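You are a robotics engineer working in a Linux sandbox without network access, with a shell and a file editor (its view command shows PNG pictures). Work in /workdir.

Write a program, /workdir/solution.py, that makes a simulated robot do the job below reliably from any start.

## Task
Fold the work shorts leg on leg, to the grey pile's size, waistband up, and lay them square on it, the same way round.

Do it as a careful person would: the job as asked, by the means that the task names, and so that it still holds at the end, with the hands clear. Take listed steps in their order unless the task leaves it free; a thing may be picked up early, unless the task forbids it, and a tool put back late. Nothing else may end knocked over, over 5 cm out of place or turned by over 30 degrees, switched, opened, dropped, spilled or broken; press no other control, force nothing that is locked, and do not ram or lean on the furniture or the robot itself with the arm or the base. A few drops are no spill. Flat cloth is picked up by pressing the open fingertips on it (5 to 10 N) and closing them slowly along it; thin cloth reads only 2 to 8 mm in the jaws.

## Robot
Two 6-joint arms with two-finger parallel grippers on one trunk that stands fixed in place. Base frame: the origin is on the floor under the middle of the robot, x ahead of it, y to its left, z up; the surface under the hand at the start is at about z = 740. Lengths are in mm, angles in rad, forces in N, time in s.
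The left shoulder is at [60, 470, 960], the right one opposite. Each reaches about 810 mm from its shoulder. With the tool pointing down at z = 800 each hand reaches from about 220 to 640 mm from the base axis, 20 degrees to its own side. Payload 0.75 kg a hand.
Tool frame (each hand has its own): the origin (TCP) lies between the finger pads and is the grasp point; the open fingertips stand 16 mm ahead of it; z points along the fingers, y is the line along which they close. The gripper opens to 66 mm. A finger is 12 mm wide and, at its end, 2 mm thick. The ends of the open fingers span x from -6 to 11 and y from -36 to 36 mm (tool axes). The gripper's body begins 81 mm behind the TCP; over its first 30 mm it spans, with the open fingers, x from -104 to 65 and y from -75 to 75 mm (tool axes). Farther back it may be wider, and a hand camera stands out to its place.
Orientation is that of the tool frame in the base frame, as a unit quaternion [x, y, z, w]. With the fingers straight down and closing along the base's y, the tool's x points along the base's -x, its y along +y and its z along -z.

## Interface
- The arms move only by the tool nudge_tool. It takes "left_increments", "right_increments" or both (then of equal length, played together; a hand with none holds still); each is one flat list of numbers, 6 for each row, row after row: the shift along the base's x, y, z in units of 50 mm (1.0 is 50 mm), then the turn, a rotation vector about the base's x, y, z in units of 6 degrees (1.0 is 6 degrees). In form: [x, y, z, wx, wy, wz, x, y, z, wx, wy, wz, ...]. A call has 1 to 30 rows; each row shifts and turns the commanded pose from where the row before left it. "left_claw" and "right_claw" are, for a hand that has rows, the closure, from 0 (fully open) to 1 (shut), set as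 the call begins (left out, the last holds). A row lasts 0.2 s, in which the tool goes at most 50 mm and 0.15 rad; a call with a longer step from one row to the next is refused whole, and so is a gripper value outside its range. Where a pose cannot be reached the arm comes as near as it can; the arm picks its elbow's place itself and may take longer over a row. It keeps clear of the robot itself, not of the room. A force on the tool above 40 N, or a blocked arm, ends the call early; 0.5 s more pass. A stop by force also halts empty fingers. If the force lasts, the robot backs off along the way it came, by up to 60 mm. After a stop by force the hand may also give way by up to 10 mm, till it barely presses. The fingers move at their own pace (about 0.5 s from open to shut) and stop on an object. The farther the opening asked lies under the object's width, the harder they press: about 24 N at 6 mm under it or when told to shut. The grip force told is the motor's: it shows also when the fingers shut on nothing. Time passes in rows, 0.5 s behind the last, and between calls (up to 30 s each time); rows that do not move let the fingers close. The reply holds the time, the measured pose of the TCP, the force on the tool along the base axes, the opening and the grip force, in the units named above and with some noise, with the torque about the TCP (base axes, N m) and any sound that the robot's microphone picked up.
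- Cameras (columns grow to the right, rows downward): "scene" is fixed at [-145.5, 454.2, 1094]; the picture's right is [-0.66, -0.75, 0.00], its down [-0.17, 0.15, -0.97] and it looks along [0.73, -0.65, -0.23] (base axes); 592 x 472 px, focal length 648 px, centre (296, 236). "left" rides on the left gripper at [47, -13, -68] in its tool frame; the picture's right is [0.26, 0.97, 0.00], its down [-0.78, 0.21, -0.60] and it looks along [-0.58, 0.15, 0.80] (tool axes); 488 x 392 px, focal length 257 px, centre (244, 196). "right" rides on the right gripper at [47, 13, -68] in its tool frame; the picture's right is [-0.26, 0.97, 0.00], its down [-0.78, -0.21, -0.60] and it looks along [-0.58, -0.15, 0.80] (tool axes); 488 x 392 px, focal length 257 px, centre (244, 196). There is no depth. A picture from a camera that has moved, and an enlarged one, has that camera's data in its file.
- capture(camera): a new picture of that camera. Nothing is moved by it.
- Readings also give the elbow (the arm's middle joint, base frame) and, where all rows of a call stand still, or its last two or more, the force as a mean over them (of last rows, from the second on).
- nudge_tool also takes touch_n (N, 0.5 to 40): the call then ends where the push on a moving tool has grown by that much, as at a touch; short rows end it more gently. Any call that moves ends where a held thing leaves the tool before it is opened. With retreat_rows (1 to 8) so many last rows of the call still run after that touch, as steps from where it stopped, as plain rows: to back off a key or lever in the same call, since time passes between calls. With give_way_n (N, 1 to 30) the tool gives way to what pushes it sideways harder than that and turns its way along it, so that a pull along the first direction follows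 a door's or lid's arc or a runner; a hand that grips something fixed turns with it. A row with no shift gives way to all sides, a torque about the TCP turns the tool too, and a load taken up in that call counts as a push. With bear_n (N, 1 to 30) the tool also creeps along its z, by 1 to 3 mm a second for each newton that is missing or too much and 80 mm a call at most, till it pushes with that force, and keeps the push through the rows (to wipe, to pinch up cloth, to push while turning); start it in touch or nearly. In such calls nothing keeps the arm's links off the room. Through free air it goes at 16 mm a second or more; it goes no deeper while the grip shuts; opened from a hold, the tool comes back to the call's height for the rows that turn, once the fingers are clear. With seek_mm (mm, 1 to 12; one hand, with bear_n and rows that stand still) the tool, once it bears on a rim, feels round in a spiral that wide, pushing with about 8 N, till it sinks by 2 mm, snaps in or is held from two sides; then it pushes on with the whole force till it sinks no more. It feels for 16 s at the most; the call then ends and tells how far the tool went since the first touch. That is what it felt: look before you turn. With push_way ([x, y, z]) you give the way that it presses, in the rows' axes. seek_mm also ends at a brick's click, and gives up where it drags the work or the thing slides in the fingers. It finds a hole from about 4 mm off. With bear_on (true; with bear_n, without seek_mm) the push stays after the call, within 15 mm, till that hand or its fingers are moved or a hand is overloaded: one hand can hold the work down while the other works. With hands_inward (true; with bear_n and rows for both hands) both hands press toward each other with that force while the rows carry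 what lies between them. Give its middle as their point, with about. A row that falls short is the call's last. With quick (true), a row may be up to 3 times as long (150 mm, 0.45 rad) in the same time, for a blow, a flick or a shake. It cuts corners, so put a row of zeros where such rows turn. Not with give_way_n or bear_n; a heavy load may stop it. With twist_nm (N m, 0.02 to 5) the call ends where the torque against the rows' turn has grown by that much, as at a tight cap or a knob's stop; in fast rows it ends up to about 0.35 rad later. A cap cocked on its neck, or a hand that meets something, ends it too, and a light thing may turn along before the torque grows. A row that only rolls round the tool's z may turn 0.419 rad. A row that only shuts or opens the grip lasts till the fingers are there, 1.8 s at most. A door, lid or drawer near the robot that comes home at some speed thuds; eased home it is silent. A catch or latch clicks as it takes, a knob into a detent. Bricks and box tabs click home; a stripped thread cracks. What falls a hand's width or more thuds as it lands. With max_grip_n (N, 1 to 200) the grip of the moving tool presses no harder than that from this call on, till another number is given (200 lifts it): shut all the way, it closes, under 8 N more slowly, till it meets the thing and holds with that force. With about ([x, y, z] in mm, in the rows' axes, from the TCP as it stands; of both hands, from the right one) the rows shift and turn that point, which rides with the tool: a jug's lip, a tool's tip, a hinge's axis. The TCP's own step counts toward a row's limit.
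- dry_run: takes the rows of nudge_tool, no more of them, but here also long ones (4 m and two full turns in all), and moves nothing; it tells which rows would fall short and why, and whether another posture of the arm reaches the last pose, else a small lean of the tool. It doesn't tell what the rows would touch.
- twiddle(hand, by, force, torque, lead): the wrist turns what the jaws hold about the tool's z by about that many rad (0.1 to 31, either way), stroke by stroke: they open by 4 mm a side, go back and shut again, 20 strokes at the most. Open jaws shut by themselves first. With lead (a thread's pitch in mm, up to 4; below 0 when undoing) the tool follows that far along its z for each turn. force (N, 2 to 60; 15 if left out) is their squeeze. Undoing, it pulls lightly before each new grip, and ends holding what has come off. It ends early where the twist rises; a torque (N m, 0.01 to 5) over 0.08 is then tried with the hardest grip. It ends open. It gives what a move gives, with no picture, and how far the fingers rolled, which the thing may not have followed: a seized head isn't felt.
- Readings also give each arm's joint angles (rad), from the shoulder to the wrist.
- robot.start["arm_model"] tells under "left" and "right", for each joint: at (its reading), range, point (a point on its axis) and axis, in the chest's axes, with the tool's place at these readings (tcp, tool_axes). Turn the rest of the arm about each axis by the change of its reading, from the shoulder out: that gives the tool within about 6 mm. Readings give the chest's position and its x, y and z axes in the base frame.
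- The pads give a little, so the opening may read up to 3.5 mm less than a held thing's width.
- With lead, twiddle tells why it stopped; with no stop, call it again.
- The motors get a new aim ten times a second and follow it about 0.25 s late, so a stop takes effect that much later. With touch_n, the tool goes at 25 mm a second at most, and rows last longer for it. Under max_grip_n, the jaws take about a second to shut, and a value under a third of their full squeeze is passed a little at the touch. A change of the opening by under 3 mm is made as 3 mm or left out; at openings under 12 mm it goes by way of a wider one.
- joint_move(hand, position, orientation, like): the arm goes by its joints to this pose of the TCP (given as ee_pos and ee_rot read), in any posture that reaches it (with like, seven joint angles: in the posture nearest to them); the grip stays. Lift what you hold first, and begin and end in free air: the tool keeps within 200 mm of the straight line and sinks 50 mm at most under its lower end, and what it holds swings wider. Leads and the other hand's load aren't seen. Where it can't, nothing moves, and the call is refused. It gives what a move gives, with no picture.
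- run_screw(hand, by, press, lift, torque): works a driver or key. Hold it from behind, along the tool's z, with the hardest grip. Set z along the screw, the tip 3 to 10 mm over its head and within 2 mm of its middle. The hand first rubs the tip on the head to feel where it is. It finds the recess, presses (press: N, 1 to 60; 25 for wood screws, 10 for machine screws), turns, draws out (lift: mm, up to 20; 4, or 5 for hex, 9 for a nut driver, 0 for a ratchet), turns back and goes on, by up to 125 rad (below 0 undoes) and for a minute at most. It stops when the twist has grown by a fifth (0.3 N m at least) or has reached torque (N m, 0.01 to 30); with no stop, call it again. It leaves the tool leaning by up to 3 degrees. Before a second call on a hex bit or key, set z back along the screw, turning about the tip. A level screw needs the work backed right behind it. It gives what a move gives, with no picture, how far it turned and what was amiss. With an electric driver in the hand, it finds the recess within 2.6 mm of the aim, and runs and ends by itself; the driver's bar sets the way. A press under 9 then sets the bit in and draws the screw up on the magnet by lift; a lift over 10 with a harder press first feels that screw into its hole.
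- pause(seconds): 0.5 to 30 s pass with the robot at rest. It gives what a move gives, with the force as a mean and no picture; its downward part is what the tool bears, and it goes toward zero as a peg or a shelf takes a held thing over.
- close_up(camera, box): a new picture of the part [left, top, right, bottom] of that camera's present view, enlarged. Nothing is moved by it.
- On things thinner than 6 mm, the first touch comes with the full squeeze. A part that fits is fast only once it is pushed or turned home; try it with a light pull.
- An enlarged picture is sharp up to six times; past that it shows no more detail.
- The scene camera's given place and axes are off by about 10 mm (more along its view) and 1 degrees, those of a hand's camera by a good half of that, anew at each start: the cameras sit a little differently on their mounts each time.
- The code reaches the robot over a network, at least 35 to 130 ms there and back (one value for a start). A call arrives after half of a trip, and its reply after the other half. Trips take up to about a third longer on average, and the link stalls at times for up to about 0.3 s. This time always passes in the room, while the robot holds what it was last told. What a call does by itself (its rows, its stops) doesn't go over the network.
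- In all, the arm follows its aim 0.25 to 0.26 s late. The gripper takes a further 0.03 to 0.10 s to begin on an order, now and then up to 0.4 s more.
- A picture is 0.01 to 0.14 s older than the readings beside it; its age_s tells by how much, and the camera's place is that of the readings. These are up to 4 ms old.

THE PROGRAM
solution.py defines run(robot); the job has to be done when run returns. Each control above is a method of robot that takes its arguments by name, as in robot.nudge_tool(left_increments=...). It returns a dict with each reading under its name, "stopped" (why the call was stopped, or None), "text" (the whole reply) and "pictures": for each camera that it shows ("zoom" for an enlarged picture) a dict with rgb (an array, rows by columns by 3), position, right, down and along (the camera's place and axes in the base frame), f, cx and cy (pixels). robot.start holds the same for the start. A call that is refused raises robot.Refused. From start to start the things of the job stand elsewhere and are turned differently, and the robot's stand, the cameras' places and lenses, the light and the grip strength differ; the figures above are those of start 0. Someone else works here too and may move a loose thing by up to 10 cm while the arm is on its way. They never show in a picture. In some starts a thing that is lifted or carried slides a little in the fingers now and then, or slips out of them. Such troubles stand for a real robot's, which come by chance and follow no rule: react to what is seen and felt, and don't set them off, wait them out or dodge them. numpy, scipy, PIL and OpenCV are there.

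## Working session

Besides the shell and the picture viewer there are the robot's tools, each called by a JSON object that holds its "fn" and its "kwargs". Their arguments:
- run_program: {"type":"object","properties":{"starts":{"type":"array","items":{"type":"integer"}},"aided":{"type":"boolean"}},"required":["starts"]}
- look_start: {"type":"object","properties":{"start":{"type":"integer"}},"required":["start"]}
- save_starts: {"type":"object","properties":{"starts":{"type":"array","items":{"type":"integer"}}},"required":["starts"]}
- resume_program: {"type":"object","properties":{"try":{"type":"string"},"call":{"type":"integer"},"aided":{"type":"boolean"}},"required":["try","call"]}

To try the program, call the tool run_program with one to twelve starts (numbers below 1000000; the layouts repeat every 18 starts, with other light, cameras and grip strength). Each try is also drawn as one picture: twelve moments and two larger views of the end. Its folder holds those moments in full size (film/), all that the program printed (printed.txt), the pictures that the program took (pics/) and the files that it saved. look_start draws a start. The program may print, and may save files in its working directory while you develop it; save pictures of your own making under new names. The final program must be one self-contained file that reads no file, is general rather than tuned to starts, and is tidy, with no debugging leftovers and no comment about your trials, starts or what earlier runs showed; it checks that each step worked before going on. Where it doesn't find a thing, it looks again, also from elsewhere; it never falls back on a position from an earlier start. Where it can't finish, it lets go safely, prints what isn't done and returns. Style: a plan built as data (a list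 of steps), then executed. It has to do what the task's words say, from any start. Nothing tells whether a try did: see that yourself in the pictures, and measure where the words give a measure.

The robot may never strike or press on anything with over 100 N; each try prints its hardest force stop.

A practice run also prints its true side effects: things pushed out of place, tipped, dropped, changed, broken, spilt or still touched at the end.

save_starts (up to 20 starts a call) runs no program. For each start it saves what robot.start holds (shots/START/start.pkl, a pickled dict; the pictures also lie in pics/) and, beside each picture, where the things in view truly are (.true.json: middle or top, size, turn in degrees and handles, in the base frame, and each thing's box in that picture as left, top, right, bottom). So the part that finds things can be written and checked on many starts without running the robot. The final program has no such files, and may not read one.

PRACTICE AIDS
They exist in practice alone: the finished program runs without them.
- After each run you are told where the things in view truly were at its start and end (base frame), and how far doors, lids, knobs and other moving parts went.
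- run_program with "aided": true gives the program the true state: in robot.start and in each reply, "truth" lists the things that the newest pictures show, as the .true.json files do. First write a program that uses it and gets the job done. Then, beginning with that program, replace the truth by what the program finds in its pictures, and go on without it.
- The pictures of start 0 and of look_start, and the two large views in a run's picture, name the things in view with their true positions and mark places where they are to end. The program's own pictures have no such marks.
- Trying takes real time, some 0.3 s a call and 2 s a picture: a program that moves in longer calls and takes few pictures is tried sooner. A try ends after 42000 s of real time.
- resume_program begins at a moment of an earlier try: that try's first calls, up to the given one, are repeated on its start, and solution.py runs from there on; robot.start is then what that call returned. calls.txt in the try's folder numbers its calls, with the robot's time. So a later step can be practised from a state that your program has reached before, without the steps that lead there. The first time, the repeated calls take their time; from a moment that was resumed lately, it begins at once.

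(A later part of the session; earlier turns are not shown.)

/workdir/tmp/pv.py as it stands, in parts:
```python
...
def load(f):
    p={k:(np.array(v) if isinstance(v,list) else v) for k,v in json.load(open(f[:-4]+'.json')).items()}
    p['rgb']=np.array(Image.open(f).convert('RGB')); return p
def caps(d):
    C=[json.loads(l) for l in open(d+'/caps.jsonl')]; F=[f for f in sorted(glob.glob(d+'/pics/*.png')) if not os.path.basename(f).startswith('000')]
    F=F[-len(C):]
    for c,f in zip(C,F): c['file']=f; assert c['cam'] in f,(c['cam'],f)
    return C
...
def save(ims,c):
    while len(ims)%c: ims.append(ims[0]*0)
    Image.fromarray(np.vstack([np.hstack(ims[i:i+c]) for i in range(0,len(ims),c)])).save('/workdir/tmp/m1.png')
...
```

```bash
cd /workdir; sed -n '/STEP 3/,/STEP 7/p' runs/047_start142/log.txt | cut -c1-200 | grep -v LOCATED; ls runs/047_start142 runs/047_start142/film
```

```text
STEP 3 pinch_hem after call 31
#32 t=47 j  l [386.1 233.3 974.3] F=[ 2. -3. -1.] w=65.9 g=0.1 
#33 t=49 j  r [271.4 -90.6 845.9] F=[-3. -3.  1.] w=65.9 g=0.0 
#34 t=50 n right_claw=0.0 r [279.5 -79.2 793.9] F=[0. 1. 1.] w=65.9 g=0.0 
#35 t=51 n  r [277.7 -84.6 755.8] F=[0. 1. 2.] w=65.9 g=0.0 
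   settled r want [275.4 -84.7 756. ] err [ 2.2  0.  -0.2] [ 0.1 -0.3 -0.5]
   lowered True
#36 t=54 n bear_n=18 r [278.3 -84.1 742.7] F=[-0. -3. 18.] w=65.9 g=0.0 roll=0.3 M=-0.53 
#37 t=56 n bear_n=18 r [278.5 -83.9 742.4] F=[-5. -7. 19.] w=65.7 g=0.0 roll=-0.4 M=0.24 
#38 t=60 n right_claw=1,bear_n=18,max_grip_n=19 r [279.9 -80.5 742.4] F=[-0. -2. 19.] w=10.1 g=17.5 roll=-0.0 M=-0.13 
#39 t=60 n right_claw=1,max_grip_n=18 r [279.9 -80.4 742.4] F=[ 1.  0. 20.] w=10.1 g=17.2 
#40 t=62 n right_claw=1,max_grip_n=200 r [279.8 -80.7 742.4] F=[-2. -2. 17.] w=8.4 g=24.8 
   EDGE (1, 1, (15, 115), 215) 227.00091542643912
#42 t=63 n  r [275.  -88.1 764.6] F=[ 3.  4. -3.] w=7.4 g=22.3 
#43 t=64 n  r [277.8 -86.  782.7] F=[ 0. -1. -4.] w=7.4 g=21.2 
#44 t=65 n right_claw=1,max_grip_n=18 r [277.9 -85.8 783. ] F=[ 1.  0. -2.] w=7.4 g=21.9 
#45 t=66 n right_claw=1,max_grip_n=200 r [278.2 -85.6 783.2] F=[ 1.  0. -2.] w=7.4 g=22.0 
   PICKED [7.4]
   EDGE (1, 1, (15, 115), 215) 219.12754197744422
STEP 4 lift_hem after call 46
#47 t=68 j  l [331.2 469.9 995.3] F=[ 4. -0.  0.] w=65.9 g=0.0 
#48 t=71 n  r [ 239.6   26.3 1011. ] F=[ 0. -0. -3.] w=7.4 g=22.4 
#49 t=72 n  r [ 237.9   24.4 1021.8] F=[3. 6. 0.] w=7.2 g=21.7 
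   settled r want [ 235.    20.  1016.8] err [2.9 4.4 5. ] [ 0.3 -0.6  0.2]
   TRUTH the hem [[254, 114, 776], [181, 160, 741], [592, 144, 744], [386, -192, 749]] neck [500.0, -33.0, 742.0] top 1039.0 open 0.43 piles [(422.0, 450.0, 3.0), (416.0, 455.0, 0.0)]
STEP 5 pinch_waistband after call 50
#51 t=74 j  l [ 516.3   38.3 1019.9] F=[-5.  2. -1.] w=65.9 g=0.0 
   NECK (488,-46,-33.0)
   TRUTH  [[250, 120, 778], [181, 160, 741], [591, 144, 744], [386, -192, 749]] neck [499.0, -32.0, 742.0] top 1039.0 open 0.43 piles [(422.0, 450.0, 3.0), (416.0, 455.0, 0.0)]
#53 t=75 n  r [ 258.6   20.3 1011. ] F=[0. 2. 1.] w=7.2 g=21.5 
#54 t=77 j  l [458.6 -27.  841.6] F=[-3.  2. -0.] w=65.9 g=0.1 
#55 t=78 n left_claw=0.25 l [461.3 -28.3 787.6] F=[-4.  6.  1.] w=50.0 g=0.0 
#56 t=79 n  l [463.5 -29.6 757.8] F=[-4.  5.  1.] w=50.0 g=0.1 
   settled l want [462.7 -29.6 756. ] err [0.8 0.  1.8] [-0.2 -0.3 -0. ]
   lowered True
#57 t=82 n bear_n=16 l [470.4 -37.8 743.4] F=[-4.  5. 20.] w=49.0 g=0.1 roll=-0.6 M=0.32 
#58 t=84 n bear_n=16 l [470.6 -37.9 743.4] F=[-6.  7. 16.] w=49.0 g=0.8 roll=0.0 M=-0.02 
#59 t=87 n left_claw=1,bear_n=16,max_grip_n=19 l [470.5 -41.5 743.4] F=[-3.  2. 15.] w=5.7 g=18.9 roll=0.2 M=0.02 
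#60 t=88 n left_claw=1,max_grip_n=18 l [470.5 -41.5 743.4] F=[-4.  3. 15.] w=5.7 g=18.5 
#61 t=89 n left_claw=1,max_grip_n=200 l [470.6 -41.5 743.5] F=[ 1. -2. 16.] w=5.3 g=30.0 
#62 t=90 n  l [461.6 -28.3 746.8] F=[ 5. -7. -2.] w=5.1 g=29.6 
#63 t=91 n  l [469.7 -36.9 780. ] F=[ 0. -1. -1.] w=5.1 g=30.0 
#64 t=92 n left_claw=1,max_grip_n=18 l [470.7 -39.3 783.9] F=[ 4. -5. -2.] w=5.5 g=19.5 
#65 t=94 n left_claw=1,max_grip_n=200 l [470.5 -39.  785.7] F=[-0.  0. -2.] w=5.1 g=30.0 
   PICKED [5.1]
   TRUTH the hem [[275, 115, 764], [181, 161, 741], [600, 94, 745], [406, -176, 749]] neck [500.0, -47.0, 799.0] top 1025.0 open 0.42 piles [(422.0, 450.0, 3.0), (416.0, 455.0, 0.0)]
STEP 6 lay_leg_on_leg after call 66
#67 t=100 n  l [ 696.7   93.3 1133. ] F=[-7.  3. -5.] w=4.9 g=30.1 r [ 508.5 -241.  1028.6] F=[-3. -0. -2.] w=2.7 g=8.0 
#68 t=101 n left_claw=1,max_grip_n=18 l [ 697.1   92.9 1134.5] F=[ 1. -2. -0.] w=5.1 g=18.5 r [ 509.6 -240.7 1028.3] F=[3. 2. 0.] w=2.5 g=18.2 
#69 t=102 n left_claw=1,max_grip_n=200 l [ 696.6   93.9 1132.1] F=[-7.  4. -4.] w=4.9 g=30.6 r [ 509.3 -240.2 1028.2] F=[-1.  0. -1.] w=2.5 g=30.1 
#70 t=104 n  l [ 708.9  123.4 1001.5] F=[-1. -2.  0.] w=4.9 g=29.7 r [ 527.2 -230.8 1045.8] F=[-5. -2. -5.] w=2.5 g=29.8 
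#71 t=105 n  l [709.7 125.5 991.4] F=[-1. -4. -0.] w=4.9 g=29.9 
   settled r want [ 525.9 -231.3 1048. ] err [ 0.9  1.3 -2.2] [-0.2  0.3  0.2] l want [713.8 130.3 990. ] err [-4.1 -4.8  1.4] [-0.2 -0.4 -0.6]
#72 t=106 n  l [709.5 125.8 990.8] F=[-1. -3. -0.] w=4.9 g=30.0 r [ 526.9 -229.8 1045.9] F=[-2.  1. -2.] w=2.5 g=30.2 
   TRUTH the shorts [[491, -290, 803], [458, -8, 742], [743, 164, 807], [766, 109, 842]] neck [726.0, 158.0, 1000.0] top 1064.0 open 0.22 piles [(422.0, 450.0, 3.0), (416.0, 455.0, 0.0)]
   PROBE hang     waist [48, -13, -183] [10, -57, -148] neck [36, 0, 9] hem [-69, 4, -242] [165, 162, -303] span 403 w 4.9 2.5
#75 t=113 n  l [533.9 258.8 764.1] F=[ 2. -6. -3.] w=4.9 g=30.2 r [274.4 -61.1 785.5] F=[2. 0. 1.] w=2.5 g=30.4 
#76 t=114 n  l [523.8 269.8 757.1] F=[ 2. -4. -4.] w=4.9 g=29.9 r [252.2 -37.  754. ] F=[ 1. -2.  3.] w=2.7 g=29.9 
#77 t=116 n left_claw=0.6 l [529.1 281.3 757.5] F=[ 3. -1. -3.] w=27.0 g=0.0 r [253.5 -36.4 753.7] F=[-1.  0. -1.] w=26.6 g=0.1 
#78 t=117 n  l [513.8 291.8 783.5] F=[ 3. -1. -3.] w=27.0 g=0.1 r [238.4 -10.9 751.7] F=[-2. -6.  1.] w=26.6 g=0.1 
#79 t=119 n  l [510.7 294.9 880.9] F=[ 0.  0. -2.] w=27.0 g=0.0 r [245.9  -1.9 853.4] F=[ 1.  1. -2.] w=26.6 g=0.1 
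#80 t=120 n left_claw=0 l [510.7 293.7 881.9] F=[ 1. -2. -2.] w=65.9 g=0.0 r [247.   -2.1 854.1] F=[ 2.  3. -2.] w=65.5 g=0.1 
#81 t=122 j  l [331.3 469.2 995.7] F=[ 2. -1. -0.] w=65.9 g=0.0 
#82 t=124 j  r [ 415.7 -146.1  985.1] F=[-0. -0. -2.] w=65.5 g=0.0 
   fit green 702 (201,-14,41.4) 0.62
#84 t=127 j  r [ 299.5  -14.6 1046. ] F=[ 1.  4. -0.] w=65.5 g=0.1 
   fit green 1342 (193,-14,43.6) 0.71
   TRUTH  [[412, -231, 753], [413, 38, 741], [685, 219, 747], [655, 189, 760]] neck [523.0, 315.0, 755.0] top 769.0 open 0.53 piles [(422.0, 450.0, 3.0), (416.0, 455.0, 0.0)]
   HALVED (193,-14,43.6) [[9, -309], [195, -114], [517, -171], [474, -172]] neck [466.  11.] top 769.0
STEP 7 make_room after call 85
runs/047_start142:
calls.txt
caps.jsonl
film
film.png
log.txt
pics
printed.txt
solution.py
state0.pkl
state1.pkl
state10.pkl
state11.pkl
state12.pkl
state2.pkl
state3.pkl
state4.pkl
state5.pkl
state6.pkl
state7.pkl
state8.pkl
state9.pkl

runs/047_start142/film:
00_0s.png
01_24s.png
02_44s.png
03_68s.png
04_87s.png
05_106s.png
06_119s.png
07_151s.png
08_193s.png
09_240s.png
10_272s.png
11_312s.png
```

```bash
cd /workdir; for d in runs/046_* runs/047_*; do echo "$d $(sed -n '/STEP 3/,/STEP 5/p' $d/log.txt | grep -E 'PICKED|EDGE' | sed 's/EDGE (1, 1, (15, 115), 215)//; s/PICKED//' | cut -c1-12 | tr -d '\n' | tr -s ' ') $(grep -m1 'TRUTH the hem' $d/log.txt | cut -c17-115) $(grep -m1 'PROBE hang' $d/log.txt | sed 's/.*hem/hem/')"; done
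```

```text
runs/046_start109  228.7954 [3.4] 217.7654  [[197, 35, 745], [146, 23, 754], [541, 183, 747], [486, -194, 749]] neck [554.0, -15.0, 742.0] top hem [-44, 26, -246] [-74, 61, -240] span 399 w 4.6 3.4
runs/046_start110  228.1491 [6.3] 217.1947  [[162, 28, 746], [150, 50, 742], [532, 187, 746], [497, -192, 749]] neck [565.0, -10.0, 742.0] top hem [-78, -31, -242] [-89, 9, -241] span 402 w 4.6 5.2
runs/046_start111  230.8013 [3.6] 216.1536  [[120, -13, 745], [141, 35, 742], [535, 234, 745], [568, -152, 749]] neck [579.0, 41.0, 742.0] top hem [-74, -5, -235] [-45, 25, -253] span 401 w 5.0 3.6
runs/046_start112  228.7691 [3.6] 217.3877  [[157, 14, 699], [150, 64, 698], [555, 229, 747], [553, -156, 749]] neck [585.0, 35.0, 742.0] top  hem [-77, 26, -244] [-51, 47, -253] span 403 w 5.3 3.6
runs/046_start114  232.2059 [3.5] 220.3355  [[120, 16, 745], [118, 99, 751], [532, 282, 746], [567, -100, 750]] neck [589.0, 92.0, 742.0] top  hem [-99, -1, -243] [-84, 43, -248] span 402 w 5.2 3.8
runs/046_start116  226.4631 [3.6] 216.9392  [[153, 20, 752], [148, 52, 742], [529, 183, 746], [496, -197, 750]] neck [560.0, -14.0, 742.0] top hem [-89, -19, -244] [-87, 35, -244] span 402 w 5.2 3.6
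runs/046_start118  232.0605 [3.4] 219.7140  [[162, 23, 751], [139, 48, 755], [556, 184, 747], [491, -196, 750]] neck [562.0, -15.0, 742.0] top hem [-83, -23, -245] [-83, 24, -243] span 401 w 4.9 3.4
runs/046_start120  224.3771 [3.6] 214.9303  [[189, 42, 772], [220, 33, 760], [490, 152, 745], [423, -220, 749]] neck [502.0, -42.0, 742.0] top hem [-45, -32, -247] [-53, 31, -251] span 399 w 4.9 3.4
runs/046_start121  228.2180 [3.2] 219.2494  [[164, 30, 747], [142, 41, 744], [525, 183, 746], [495, -197, 750]] neck [557.0, -14.0, 742.0] top hem [-66, -44, -249] [-92, -14, -240] span 404 w 4.3 3.2
runs/046_start122  226.8895 [6.5] 215.2397  [[192, 25, 769], [187, -36, 772], [542, 142, 745], [388, -220, 749]] neck [470.0, -43.0, 742.0] to hem [-58, -54, -237] [-82, -24, -239] span 403 w 4.9 5.7
runs/046_start123  228.6960 [3.5] 219.6169  [[151, 10, 748], [150, 46, 755], [551, 185, 747], [509, -194, 750]] neck [577.0, -11.0, 742.0] top hem [-84, -43, -244] [-91, 3, -243] span 406 w 4.8 3.5
runs/046_start125  231.5085 [4.4] 228.0268 230.2793 [3.7] 217.8178  [[165, 39, 734], [147, 63, 703], [552, 219, 747], [520, -163, 750]] neck [571.0, 23.0, 742.0] top  hem [-77, -21, -210] [-72, 40, -243] span 401 w 4.8 3.4
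runs/047_start126  230.9628 [3.4] 227.7621 226.9943 [3.5] 221.3601  [[151, 22, 749], [125, 60, 741], [553, 178, 745], [496, -197, 750]] neck [572.0, -18.0, 742.0] top hem [-80, -33, -230] [-97, 16, -253] span 400 w 4.7 3.5
runs/047_start127  227.9671 [3.6] 218.5764  [[175, 39, 746], [144, 31, 746], [538, 183, 746], [502, -196, 750]] neck [567.0, -14.0, 742.0] top hem [-74, -48, -245] [-95, -12, -242] span 401 w 4.6 3.4
runs/047_start130  228.4177 [7.5] 214.5420  [[135, -13, 717], [147, 24, 702], [559, 235, 745], [567, -147, 749]] neck [559.0, 41.0, 742.0] top hem [-76, 24, -242] [-50, 54, -247] span 401 w 5.2 6.2
runs/047_start131  233.3553 [8.2] 220.2466  [[161, 27, 724], [132, 43, 716], [567, 239, 745], [558, -147, 750]] neck [580.0, 47.0, 742.0] top  hem [-59, -35, -245] [-84, -11, -245] span 403 w 5.0 6.0
runs/047_start132  231.1857 [3.5] 220.6833  [[122, 19, 749], [115, 105, 747], [535, 282, 746], [562, -100, 749]] neck [592.0, 91.0, 742.0] top hem [-94, 6, -244] [-77, 52, -249] span 402 w 4.8 3.5
runs/047_start133  227.5272 [8.3] 217.1072  [[201, 58, 768], [178, -51, 779], [535, 148, 744], [382, -207, 749]] neck [483.0, -41.0, 742.0] to hem [-56, -48, -245] [-84, -21, -244] span 402 w 5.1 6.1
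runs/047_start134  227.0551 [3.5] 214.6376  [[135, 17, 740], [158, 30, 746], [537, 181, 746], [502, -195, 749]] neck [567.0, -16.0, 742.0] top hem [-62, 35, -247] [-33, 49, -253] span 404 w 4.3 3.5
runs/047_start135  234.7490 [4.2] 234.7746 199.7003 [5.1] 187.3176  [[194, -27, 789], [176, 25, 796], [483, 133, 746], [368, -218, 749]] neck [481.0, -59.0, 741.0] to hem [-69, 2, -224] [-59, 57, -218] span 399 w 5.1 4.8
runs/047_start137  230.1157 [3.4] 219.3645  [[175, 52, 741], [138, 26, 743], [539, 183, 746], [505, -193, 749]] neck [572.0, -13.0, 742.0] top hem [-70, -35, -246] [-91, 10, -249] span 405 w 4.6 3.4
runs/047_start138  223.3871 [3.8] 214.4668  [[176, 4, 767], [194, 4, 761], [491, 149, 745], [405, -216, 749]] neck [497.0, -43.0, 742.0] top 1 hem [-47, -22, -248] [-44, 25, -251] span 402 w 4.8 3.6
runs/047_start139  231.5082 [4.3] 223.9522  [[208, 80, 741], [128, 60, 756], [559, 179, 746], [474, -189, 749]] neck [570.0, -18.0, 742.0] top hem [-44, 34, -247] [117, 100, -299] span 396 w 4.7 4.3
runs/047_start142  227.0009 [7.4] 219.1275  [[254, 114, 776], [181, 160, 741], [592, 144, 744], [386, -192, 749]] neck [500.0, -33.0, 742.0] t hem [-69, 4, -242] [165, 162, -303] span 403 w 4.9 2.5
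```

```bash
cd /workdir; python3 - <<'E'
import sys; sys.path.insert(0,'tmp')
from pv import *
ims=[]
for d in ['047_start139','047_start142','047_start138']:
    C=caps('runs/'+d)
    print(d,[(c['step'],c['cam']) for c in C][10:22])
    print(C[0].keys())
E
cat tmp/pv.py; cat dev/hooks.py | head -150
```

```text
047_start139 [('find_pile', 'left'), ('find_pile', 'left'), ('close_legs', 'left'), ('pinch_hem', 'left'), ('pinch_hem', 'left'), ('lift_hem', 'scene'), ('pinch_waistband', 'left'), ('pinch_waistband', 'left'), ('pinch_waistband', 'scene'), ('lay_leg_on_leg', 'scene'), ('lay_leg_on_leg', 'left'), ('lay_leg_on_leg', 'right')]
dict_keys(['n', 'cam', 'step', 'errors', 'stopped', 'time', 'left_ee_pos', 'left_ee_rot', 'left_wrist_force', 'left_moment', 'left_width', 'left_gripper_force', 'left_joint angles', 'left_elbow', 'right_ee_pos', 'right_ee_rot', 'right_wrist_force', 'right_moment', 'right_width', 'right_gripper_force', 'right_joint angles', 'right_elbow', 'chest position', 'chest axes', 'truth', 'taken', 'file'])
047_start142 [('find_pile', 'left'), ('close_legs', 'left'), ('pinch_hem', 'left'), ('pinch_hem', 'left'), ('lift_hem', 'scene'), ('pinch_waistband', 'left'), ('pinch_waistband', 'scene'), ('lay_leg_on_leg', 'scene'), ('lay_leg_on_leg', 'left'), ('lay_leg_on_leg', 'right'), ('lay_leg_on_leg', 'right'), ('make_room', 'right')]
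dict_keys(['n', 'cam', 'step', 'errors', 'stopped', 'time', 'left_ee_pos', 'left_ee_rot', 'left_wrist_force', 'left_moment', 'left_width', 'left_gripper_force', 'left_joint angles', 'left_elbow', 'right_ee_pos', 'right_ee_rot', 'right_wrist_force', 'right_moment', 'right_width', 'right_gripper_force', 'right_joint angles', 'right_elbow', 'chest position', 'chest axes', 'truth', 'taken', 'file'])
047_start138 [('find_pile', 'left'), ('close_legs', 'left'), ('pinch_hem', 'left'), ('pinch_hem', 'left'), ('lift_hem', 'scene'), ('pinch_waistband', 'left'), ('pinch_waistband', 'scene'), ('lay_leg_on_leg', 'scene'), ('lay_leg_on_leg', 'left'), ('lay_leg_on_leg', 'right'), ('make_room', 'right'), ('make_room', 'right')]
dict_keys(['n', 'cam', 'step', 'errors', 'stopped', 'time', 'left_ee_pos', 'left_ee_rot', 'left_wrist_force', 'left_moment', 'left_width', 'left_gripper_force', 'left_joint angles', 'left_elbow', 'right_ee_pos', 'right_ee_rot', 'right_wrist_force', 'right_moment', 'right_width', 'right_gripper_force', 'right_joint angles', 'right_elbow', 'chest position', 'chest axes', 'truth', 'taken', 'file'])
"""pv.py cols rundir:n[:z] ... : calibrated top views in the true pile frame (or BOX=base), with truth overlays"""
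import sys,json,glob,os; sys.path.insert(0,'/workdir/dev'); sys.path.insert(0,'/workdir/tmp')
from sol import *
from PIL import Image
def load(f):
    p={k:(np.array(v) if isinstance(v,list) else v) for k,v in json.load(open(f[:-4]+'.json')).items()}
    p['rgb']=np.array(Image.open(f).convert('RGB')); return p
def caps(d):
    C=[json.loads(l) for l in open(d+'/caps.jsonl')]; F=[f for f in sorted(glob.glob(d+'/pics/*.png')) if not os.path.basename(f).startswith('000')]
    F=F[-len(C):]
    for c,f in zip(C,F): c['file']=f; assert c['cam'] in f,(c['cam'],f)
    return C
def T(c,name): return sorted([t for t in c.get('truth') or [] if t['name']==name],key=lambda t:-t['centre'][2])
def pileframe(c):
    P=T(c,'folded shorts'); return Frame(*P[0]['centre'][:2],P[0]['yaw']+90) if P else None
def top(c,F,z,box=(-200,200,-220,220),s=1.0):
    v=View(c['cam'],load(c['file']),c); e=np.array(c['errors'][c['cam']])
    U,V=np.meshgrid(np.arange(0,489,8.),np.arange(0,393,8.)); px=np.c_[U.ravel(),V.ravel()]
    L=F.to_local(v.on_plane(px,z,e)); ok=np.abs(L).max(1)<900
    to=lambda L:np.c_[(box[3]-np.atleast_2d(L)[:,1])/s,(box[1]-np.atleast_2d(L)[:,0])/s]
    H=cv2.findHomography(px[ok]-.5,to(L[ok]))[0]
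    im=cv2.warpPerspective(v.rgb,H,(int((box[3]-box[2])/s),int((box[1]-box[0])/s)),flags=cv2.INTER_CUBIC)
    im=np.clip(im*(150/np.percentile(im,80)),0,255).astype('u1')
    for t,col in zip(T(c,'folded shorts'),((255,255,0),(255,128,0))):
        f=Frame(*t['centre'][:2],t['yaw']+90); cv2.polylines(im,[np.rint(to(F.to_local(f.to_base([(139,158.5),(-139,158.5),(-139,-158.5),(139,-158.5)])))).astype('i4')],True,col,1)
    for t in T(c,'work shorts'):
        for p,col in [(p,(255,0,255)) for p in t['corners']]+[(p,(255,0,0)) for p in t['own_corners']]+[(t['neck'],(0,255,255))]:
            cv2.circle(im,tuple(int(x) for x in to(F.to_local(p))[0]),3,col,-1)
    cv2.putText(im,c['file'][5:].replace('/pics',''),(5,12),0,.4,(255,255,255))
    return im
def save(ims,c):
    while len(ims)%c: ims.append(ims[0]*0)
    Image.fromarray(np.vstack([np.hstack(ims[i:i+c]) for i in range(0,len(ims),c)])).save('/workdir/tmp/m1.png')
if __name__=='__main__':
    ims=[]
    for a in sys.argv[2:]:
        d,n,*z=a.split(':'); c=[c for c in caps('runs/'+d) if c['n']==int(n)][0]
        ims.append(top(c,pileframe(c),float(z[0]) if z else 785,s=0.85))
    save(ims,int(sys.argv[1]))


# ======== development hooks (not part of the final program)
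import json, pickle, traceback
np.set_printoptions(precision=1, suppress=True, linewidth=200)
def log(*a):
    with open('log.txt','a') as f: print(*a,file=f)
Frame.__repr__=lambda s:'(%.0f,%.0f,%.1f)'%(*s.origin,s.angle)
LAYOUT={0:(378.1,176.9),1:(335.6,108.5),2:(335.4,109.5),3:(318.1,154.3),4:(423.7,249.8),5:(311.9,165.7),6:(387.7,316.0),7:(332.1,120.1),8:(330.4,123.2),9:(335.5,109.3),10:(326.3,134.6),11:(367.8,198.1),12:(328.8,127.9),13:(328.6,128.8),14:(327.8,129.8),15:(323.9,140.3),16:(273.6,91.3),17:(434.5,233.2)}
ZS={1:1007.5,2:1044.9,9:1016.3,12:1046.6,13:992.1,14:1009.7}
VARIANTS={}; STOP=None; RESUME=None; CUR={}
def level(A,h,r):
    y=A.pose(h)[1].apply([0,1,0]); ax=np.cross(y,[0,0,1])
    return 'roll=%.1f M=%.2f'%(np.degrees(y[2]),np.dot(r[h+'_moment'],ax))
class Spy:
    def __init__(s,r): s.r=r; s.start=r.start; s.Refused=r.Refused; s.n=0; s.truth={}
    def call(s,name,**a):
        s.n+=1; r=getattr(s.r,name)(**a)
        for t in r.get('truth') or []: s.truth[t['name']+('L' if t['name']=='folded shorts' and t['centre'][2]<755 else '')]=t
        if name=='capture':
            with open('caps.jsonl','a') as f: f.write(json.dumps({'n':s.n,'cam':a['camera'],'step':CUR.get('step'),'errors':CUR['job'].arms.errors,**{k:v for k,v in {**CUR['job'].arms.reply,**r}.items() if k not in('pictures','text')}},default=lambda o:np.array(o).tolist())+'\n')
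        if name in('nudge_tool','joint_move'):
            A=CUR['job'].arms; old=A.reply; A.reply=r; hs=[h for h in HANDS if h+'_increments' in a or a.get('hand')==h]
            tag=','.join('%s=%s'%(k,v) for k,v in a.items() if k in('bear_n','max_grip_n',hs[0]+'_claw'))
            log('#%d t=%.0f %s %s'%(s.n,r['time'],name[0],tag),*['%s %s F=%s w=%s g=%s'%(h[0],A.tip(h),np.array(r[h+'_wrist_force']).round(),r[h+'_width'],r[h+'_gripper_force']) for h in hs],*([level(A,h,r) for h in hs] if 'bear_n' in a or CUR.get('lv') else []),r['stopped'] or '',*['SHORT '+l[:200] for l in r['text'].split('\n') if 'out of reach' in l]); A.reply=old
        return r
    def __getattr__(s,name): return lambda **a:s.call(name,**a)
def tell(tag=''):
    T=CUR['spy'].truth; t=T.get('work shorts')
    if t and tag!='low': log('   TRUTH',tag,np.array(t['own_corners']).astype(int).tolist(),'neck',t['neck'],'top',t['top_z'],'open',t['lies_open'],'piles',[(*T[k]['centre'][:2],T[k]['yaw']+90) for k in('folded shorts','folded shortsL') if k in T])
    if t and 'folded shorts' in T and tag in('END','the shorts') and CUR['step'] not in('lay_leg_on_leg',):
        F=Frame(*T['folded shorts']['centre'][:2],T['folded shorts']['yaw']+90); f=lambda p:np.rint(F.to_local(np.array(p))).astype(int).tolist()
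        log('   INPILE',tag,'corners',f(t['corners']),'own',f(t['own_corners']),'neck',f(t['neck']),'top',t['top_z'])
def spy_on(cls,name,show):
    f=getattr(cls,name)
    def g(*a,**k):
        r=f(*a,**k); show(r,*a,**k); return r
    setattr(cls,name,g)
spy_on(Arms,'locate',lambda r,s,h,sh,g,**k:(log('   LOCATED',sh.colour,r[0],'guess',g),tell()))
spy_on(Shape,'fit',lambda r,s,p,*a:CUR.get('step')!='survey' and log('   fit',s.colour,len(p),r[0],round(r[1],2)))
spy_on(Arms,'settle',lambda r,s,st,*a:log('   settled',*['%s want %s err %s %s'%(h[0],p[0],s.tip(h)-p[0],np.degrees((s.pose(h)[1]*p[1].inv()).as_rotvec())) for h,p in st.items()]))
spy_on(Job,'find_waistband',lambda r,s:(log('   NECK',r),tell()))
def held(r,s,*a):
    s.arms.robot.capture(camera='scene'); tell(a[1])
    if CUR['step']=='lay_on_pile': s.arms.snap(LEFT)
    if CUR['step']=='lay_leg_on_leg': probe(s,'hang')
def probe(job,tag):
    A=job.arms; A.snap(LEFT); t=CUR['spy'].truth.get('work shorts'); l,r=A.tip(LEFT),A.tip(RIGHT); a=bearing(l-r)
    f=lambda p,o:[int(x) for x in (*turned((np.array(p)-o)[:2],-a),p[2]-o[2])]
    if t: log('   PROBE %-8s'%tag,'waist',*[f(p,l) for p in t['own_corners'][2:]],'neck',f(t['neck'],l),'hem',*[f(p,r) for p in t['own_corners'][:2]],'span',int(np.linalg.norm(l-r)),'w',A.width(LEFT),A.width(RIGHT))
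def halved(r,s):
    t=CUR['spy'].truth.get('work shorts')
    if t: log('   HALVED',s.shorts,np.rint(s.shorts.to_local(np.array(t['own_corners']))).astype(int).tolist(),'neck',s.shorts.to_local(t['neck']).round(),'top',t['top_z'])
spy_on(Job,'lay_leg_on_leg',halved); spy_on(Job,'make_room',halved)
spy_on(Job,'check_hold',held)
spy_on(Job,'parking_place',lambda r,s:log('   PLACE',r,round(level_distance(r.at(215,-243),SHOULDER[RIGHT]))))
spy_on(Job,'pinch_fold_line',lambda r,s:log('   GRIPS',s.grips,s.skews))
spy_on(Arms,'lower',lambda r,s,st,*a,**k:log('   lowered',r))
spy_on(Arms,'unpinch',lambda r,s,*a:log('   UNPINCH'))
spy_on(Arms,'pick_up',lambda r,s,*a:log('   PICKED',[s.width(h) for h in a[0]]))
_ep=edge_place
def edge_place(*a):
    r=_ep(*a); log('   EDGE',a[2:],r); return r
_ed=Arms.edges
def _edges(s,h,sh): CUR['edges']=_ed(s,h,sh); return CUR['edges']
Arms.edges=_edges
def seen(r,s,h,sh,f):
    p,n=CUR['edges']; c=np.linalg.norm(p-s.tip(h)[:2],axis=1)<250
    log('   SIGHT',CUR['step'],r,c.sum(),*([round(sh.match(f,p[c],n[c],g)[1].mean(),2) for g in (22,12)] if c.any() else []))
spy_on(Arms,'still_there',seen)
_lo=Arms.locate
def _locate(s,*a,**k): CUR['loc']=_lo(s,*a,**k); return CUR['loc']
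Arms.locate=_locate
spy_on(Job,'inspect_stack',lambda r,s:log('   SEAT',s.seat,'extent',np.percentile(s.pile.to_local(CUR['loc'][1][0]),[1,99],axis=0).round().tolist(),'overhang',np.percentile((abs(s.pile.to_local(CUR['loc'][1][0]))-PILE_HALF_SIZE).max(1),97).round()))
spy_on(Job,'lay_on_pile',lambda r,s:(s.arms.robot.capture(camera='scene'),tell('END')))
spy_on(Job,'push',lambda r,s,fr,of:log('   PUSH',fr[0],fr[-1],of.round()))
spy_on(Job,'survey',lambda r,s:log('   CAL',s.shorts,s.arms.errors,s.arms.tints))
spy_on(Job,'find_pile',lambda r,s:log('   BERTH',s.pile,s.berth))
def run(robot):
    spy=Spy(robot); job=Job(spy); CUR.update(spy=spy,job=job); first=0
    p=robot.start['left_ee_pos']; k=min(LAYOUT,key=lambda i:abs(np.array(LAYOUT[i])-p[:2]).sum()+abs(ZS.get(i,p[2])-p[2]))
    if RESUME:
        import base64; first,k,st,(job.arms.errors,job.arms.tints)=pickle.loads(base64.b64decode(RESUME))
        job.__dict__.update({a:Frame(*b[1:]) if isinstance(b,tuple) and b[0]=='F' else b for a,b in st.items()})
        if first>11: job.top=FOLDED_SHORTS
        job.skews=job.skews or {}; job.grips=job.grips or {}
    globals().update(VARIANTS.get(k,{})); log('START',k,VARIANTS.get(k))
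    for i,(name,step) in list(enumerate(PLAN))[first:]:
        CUR['step']=step.__name__; log('STEP',i,step.__name__,'after call',spy.n)
        pickle.dump((i,k,{a:('F',*b.origin,b.angle) if isinstance(b,Frame) else b for a,b in job.__dict__.items() if a not in('arms','top')},(job.arms.errors,job.arms.tints)),open('state%d.pkl'%i,'wb'))
        try: getattr(job,step.__name__)()
        except (Unfinished,robot.Refused) as e: log('FAIL',e); print('FAIL',name,e); break
        except Exception: log('CRASH',traceback.format_exc()); print('CRASH',name); break
        if step.__name__==STOP:
            if STOP=='lay_on_pile':
                A=job.arms; A.robot.capture(camera='scene')
                for pts in ([(139,-160),(-139,-160),(0,-190),(60,-160),(139,0),(-139,0)],[(139,160),(-139,160),(0,190),(139,0),(-139,0),(139,-40)]): A.aim(LEFT,job.pile.to_base(pts)); A.snap(LEFT)
                tell('END')
            return
    CUR['step']='withdraw'; job.withdraw(); spy.capture(camera='scene'); tell('END'); log('HOME',job.home,job.pile)
```

```bash
cd /workdir; python3 - <<'E'
import sys; sys.path.insert(0,'tmp')
from pv import *
ims=[]
for d in ['047_start139','047_start142','047_start138','047_start133']:
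    C=caps('runs/'+d)
    L=[c for c in C if c['step']=='pinch_hem'][-2:]+[c for c in C if c['step']=='lift_hem'][:1]+[c for c in C if c['step']=='pinch_waistband' and c['cam']=='left'][:1]
    for c in L:
        im=load(c['file'])['rgb']
        if c['cam']=='scene': im=im[60:400,60:480]
        im=cv2.resize(im,(420,340),interpolation=cv2.INTER_AREA); im=np.clip(im*(170/np.percentile(im,85)),0,255).astype('u1'); cv2.putText(im,c['file'][5:].replace('/pics',''),(5,12),0,.4,(255,255,255)); ims.append(im)
save(ims,4)
E
```

```text
(no output)
```

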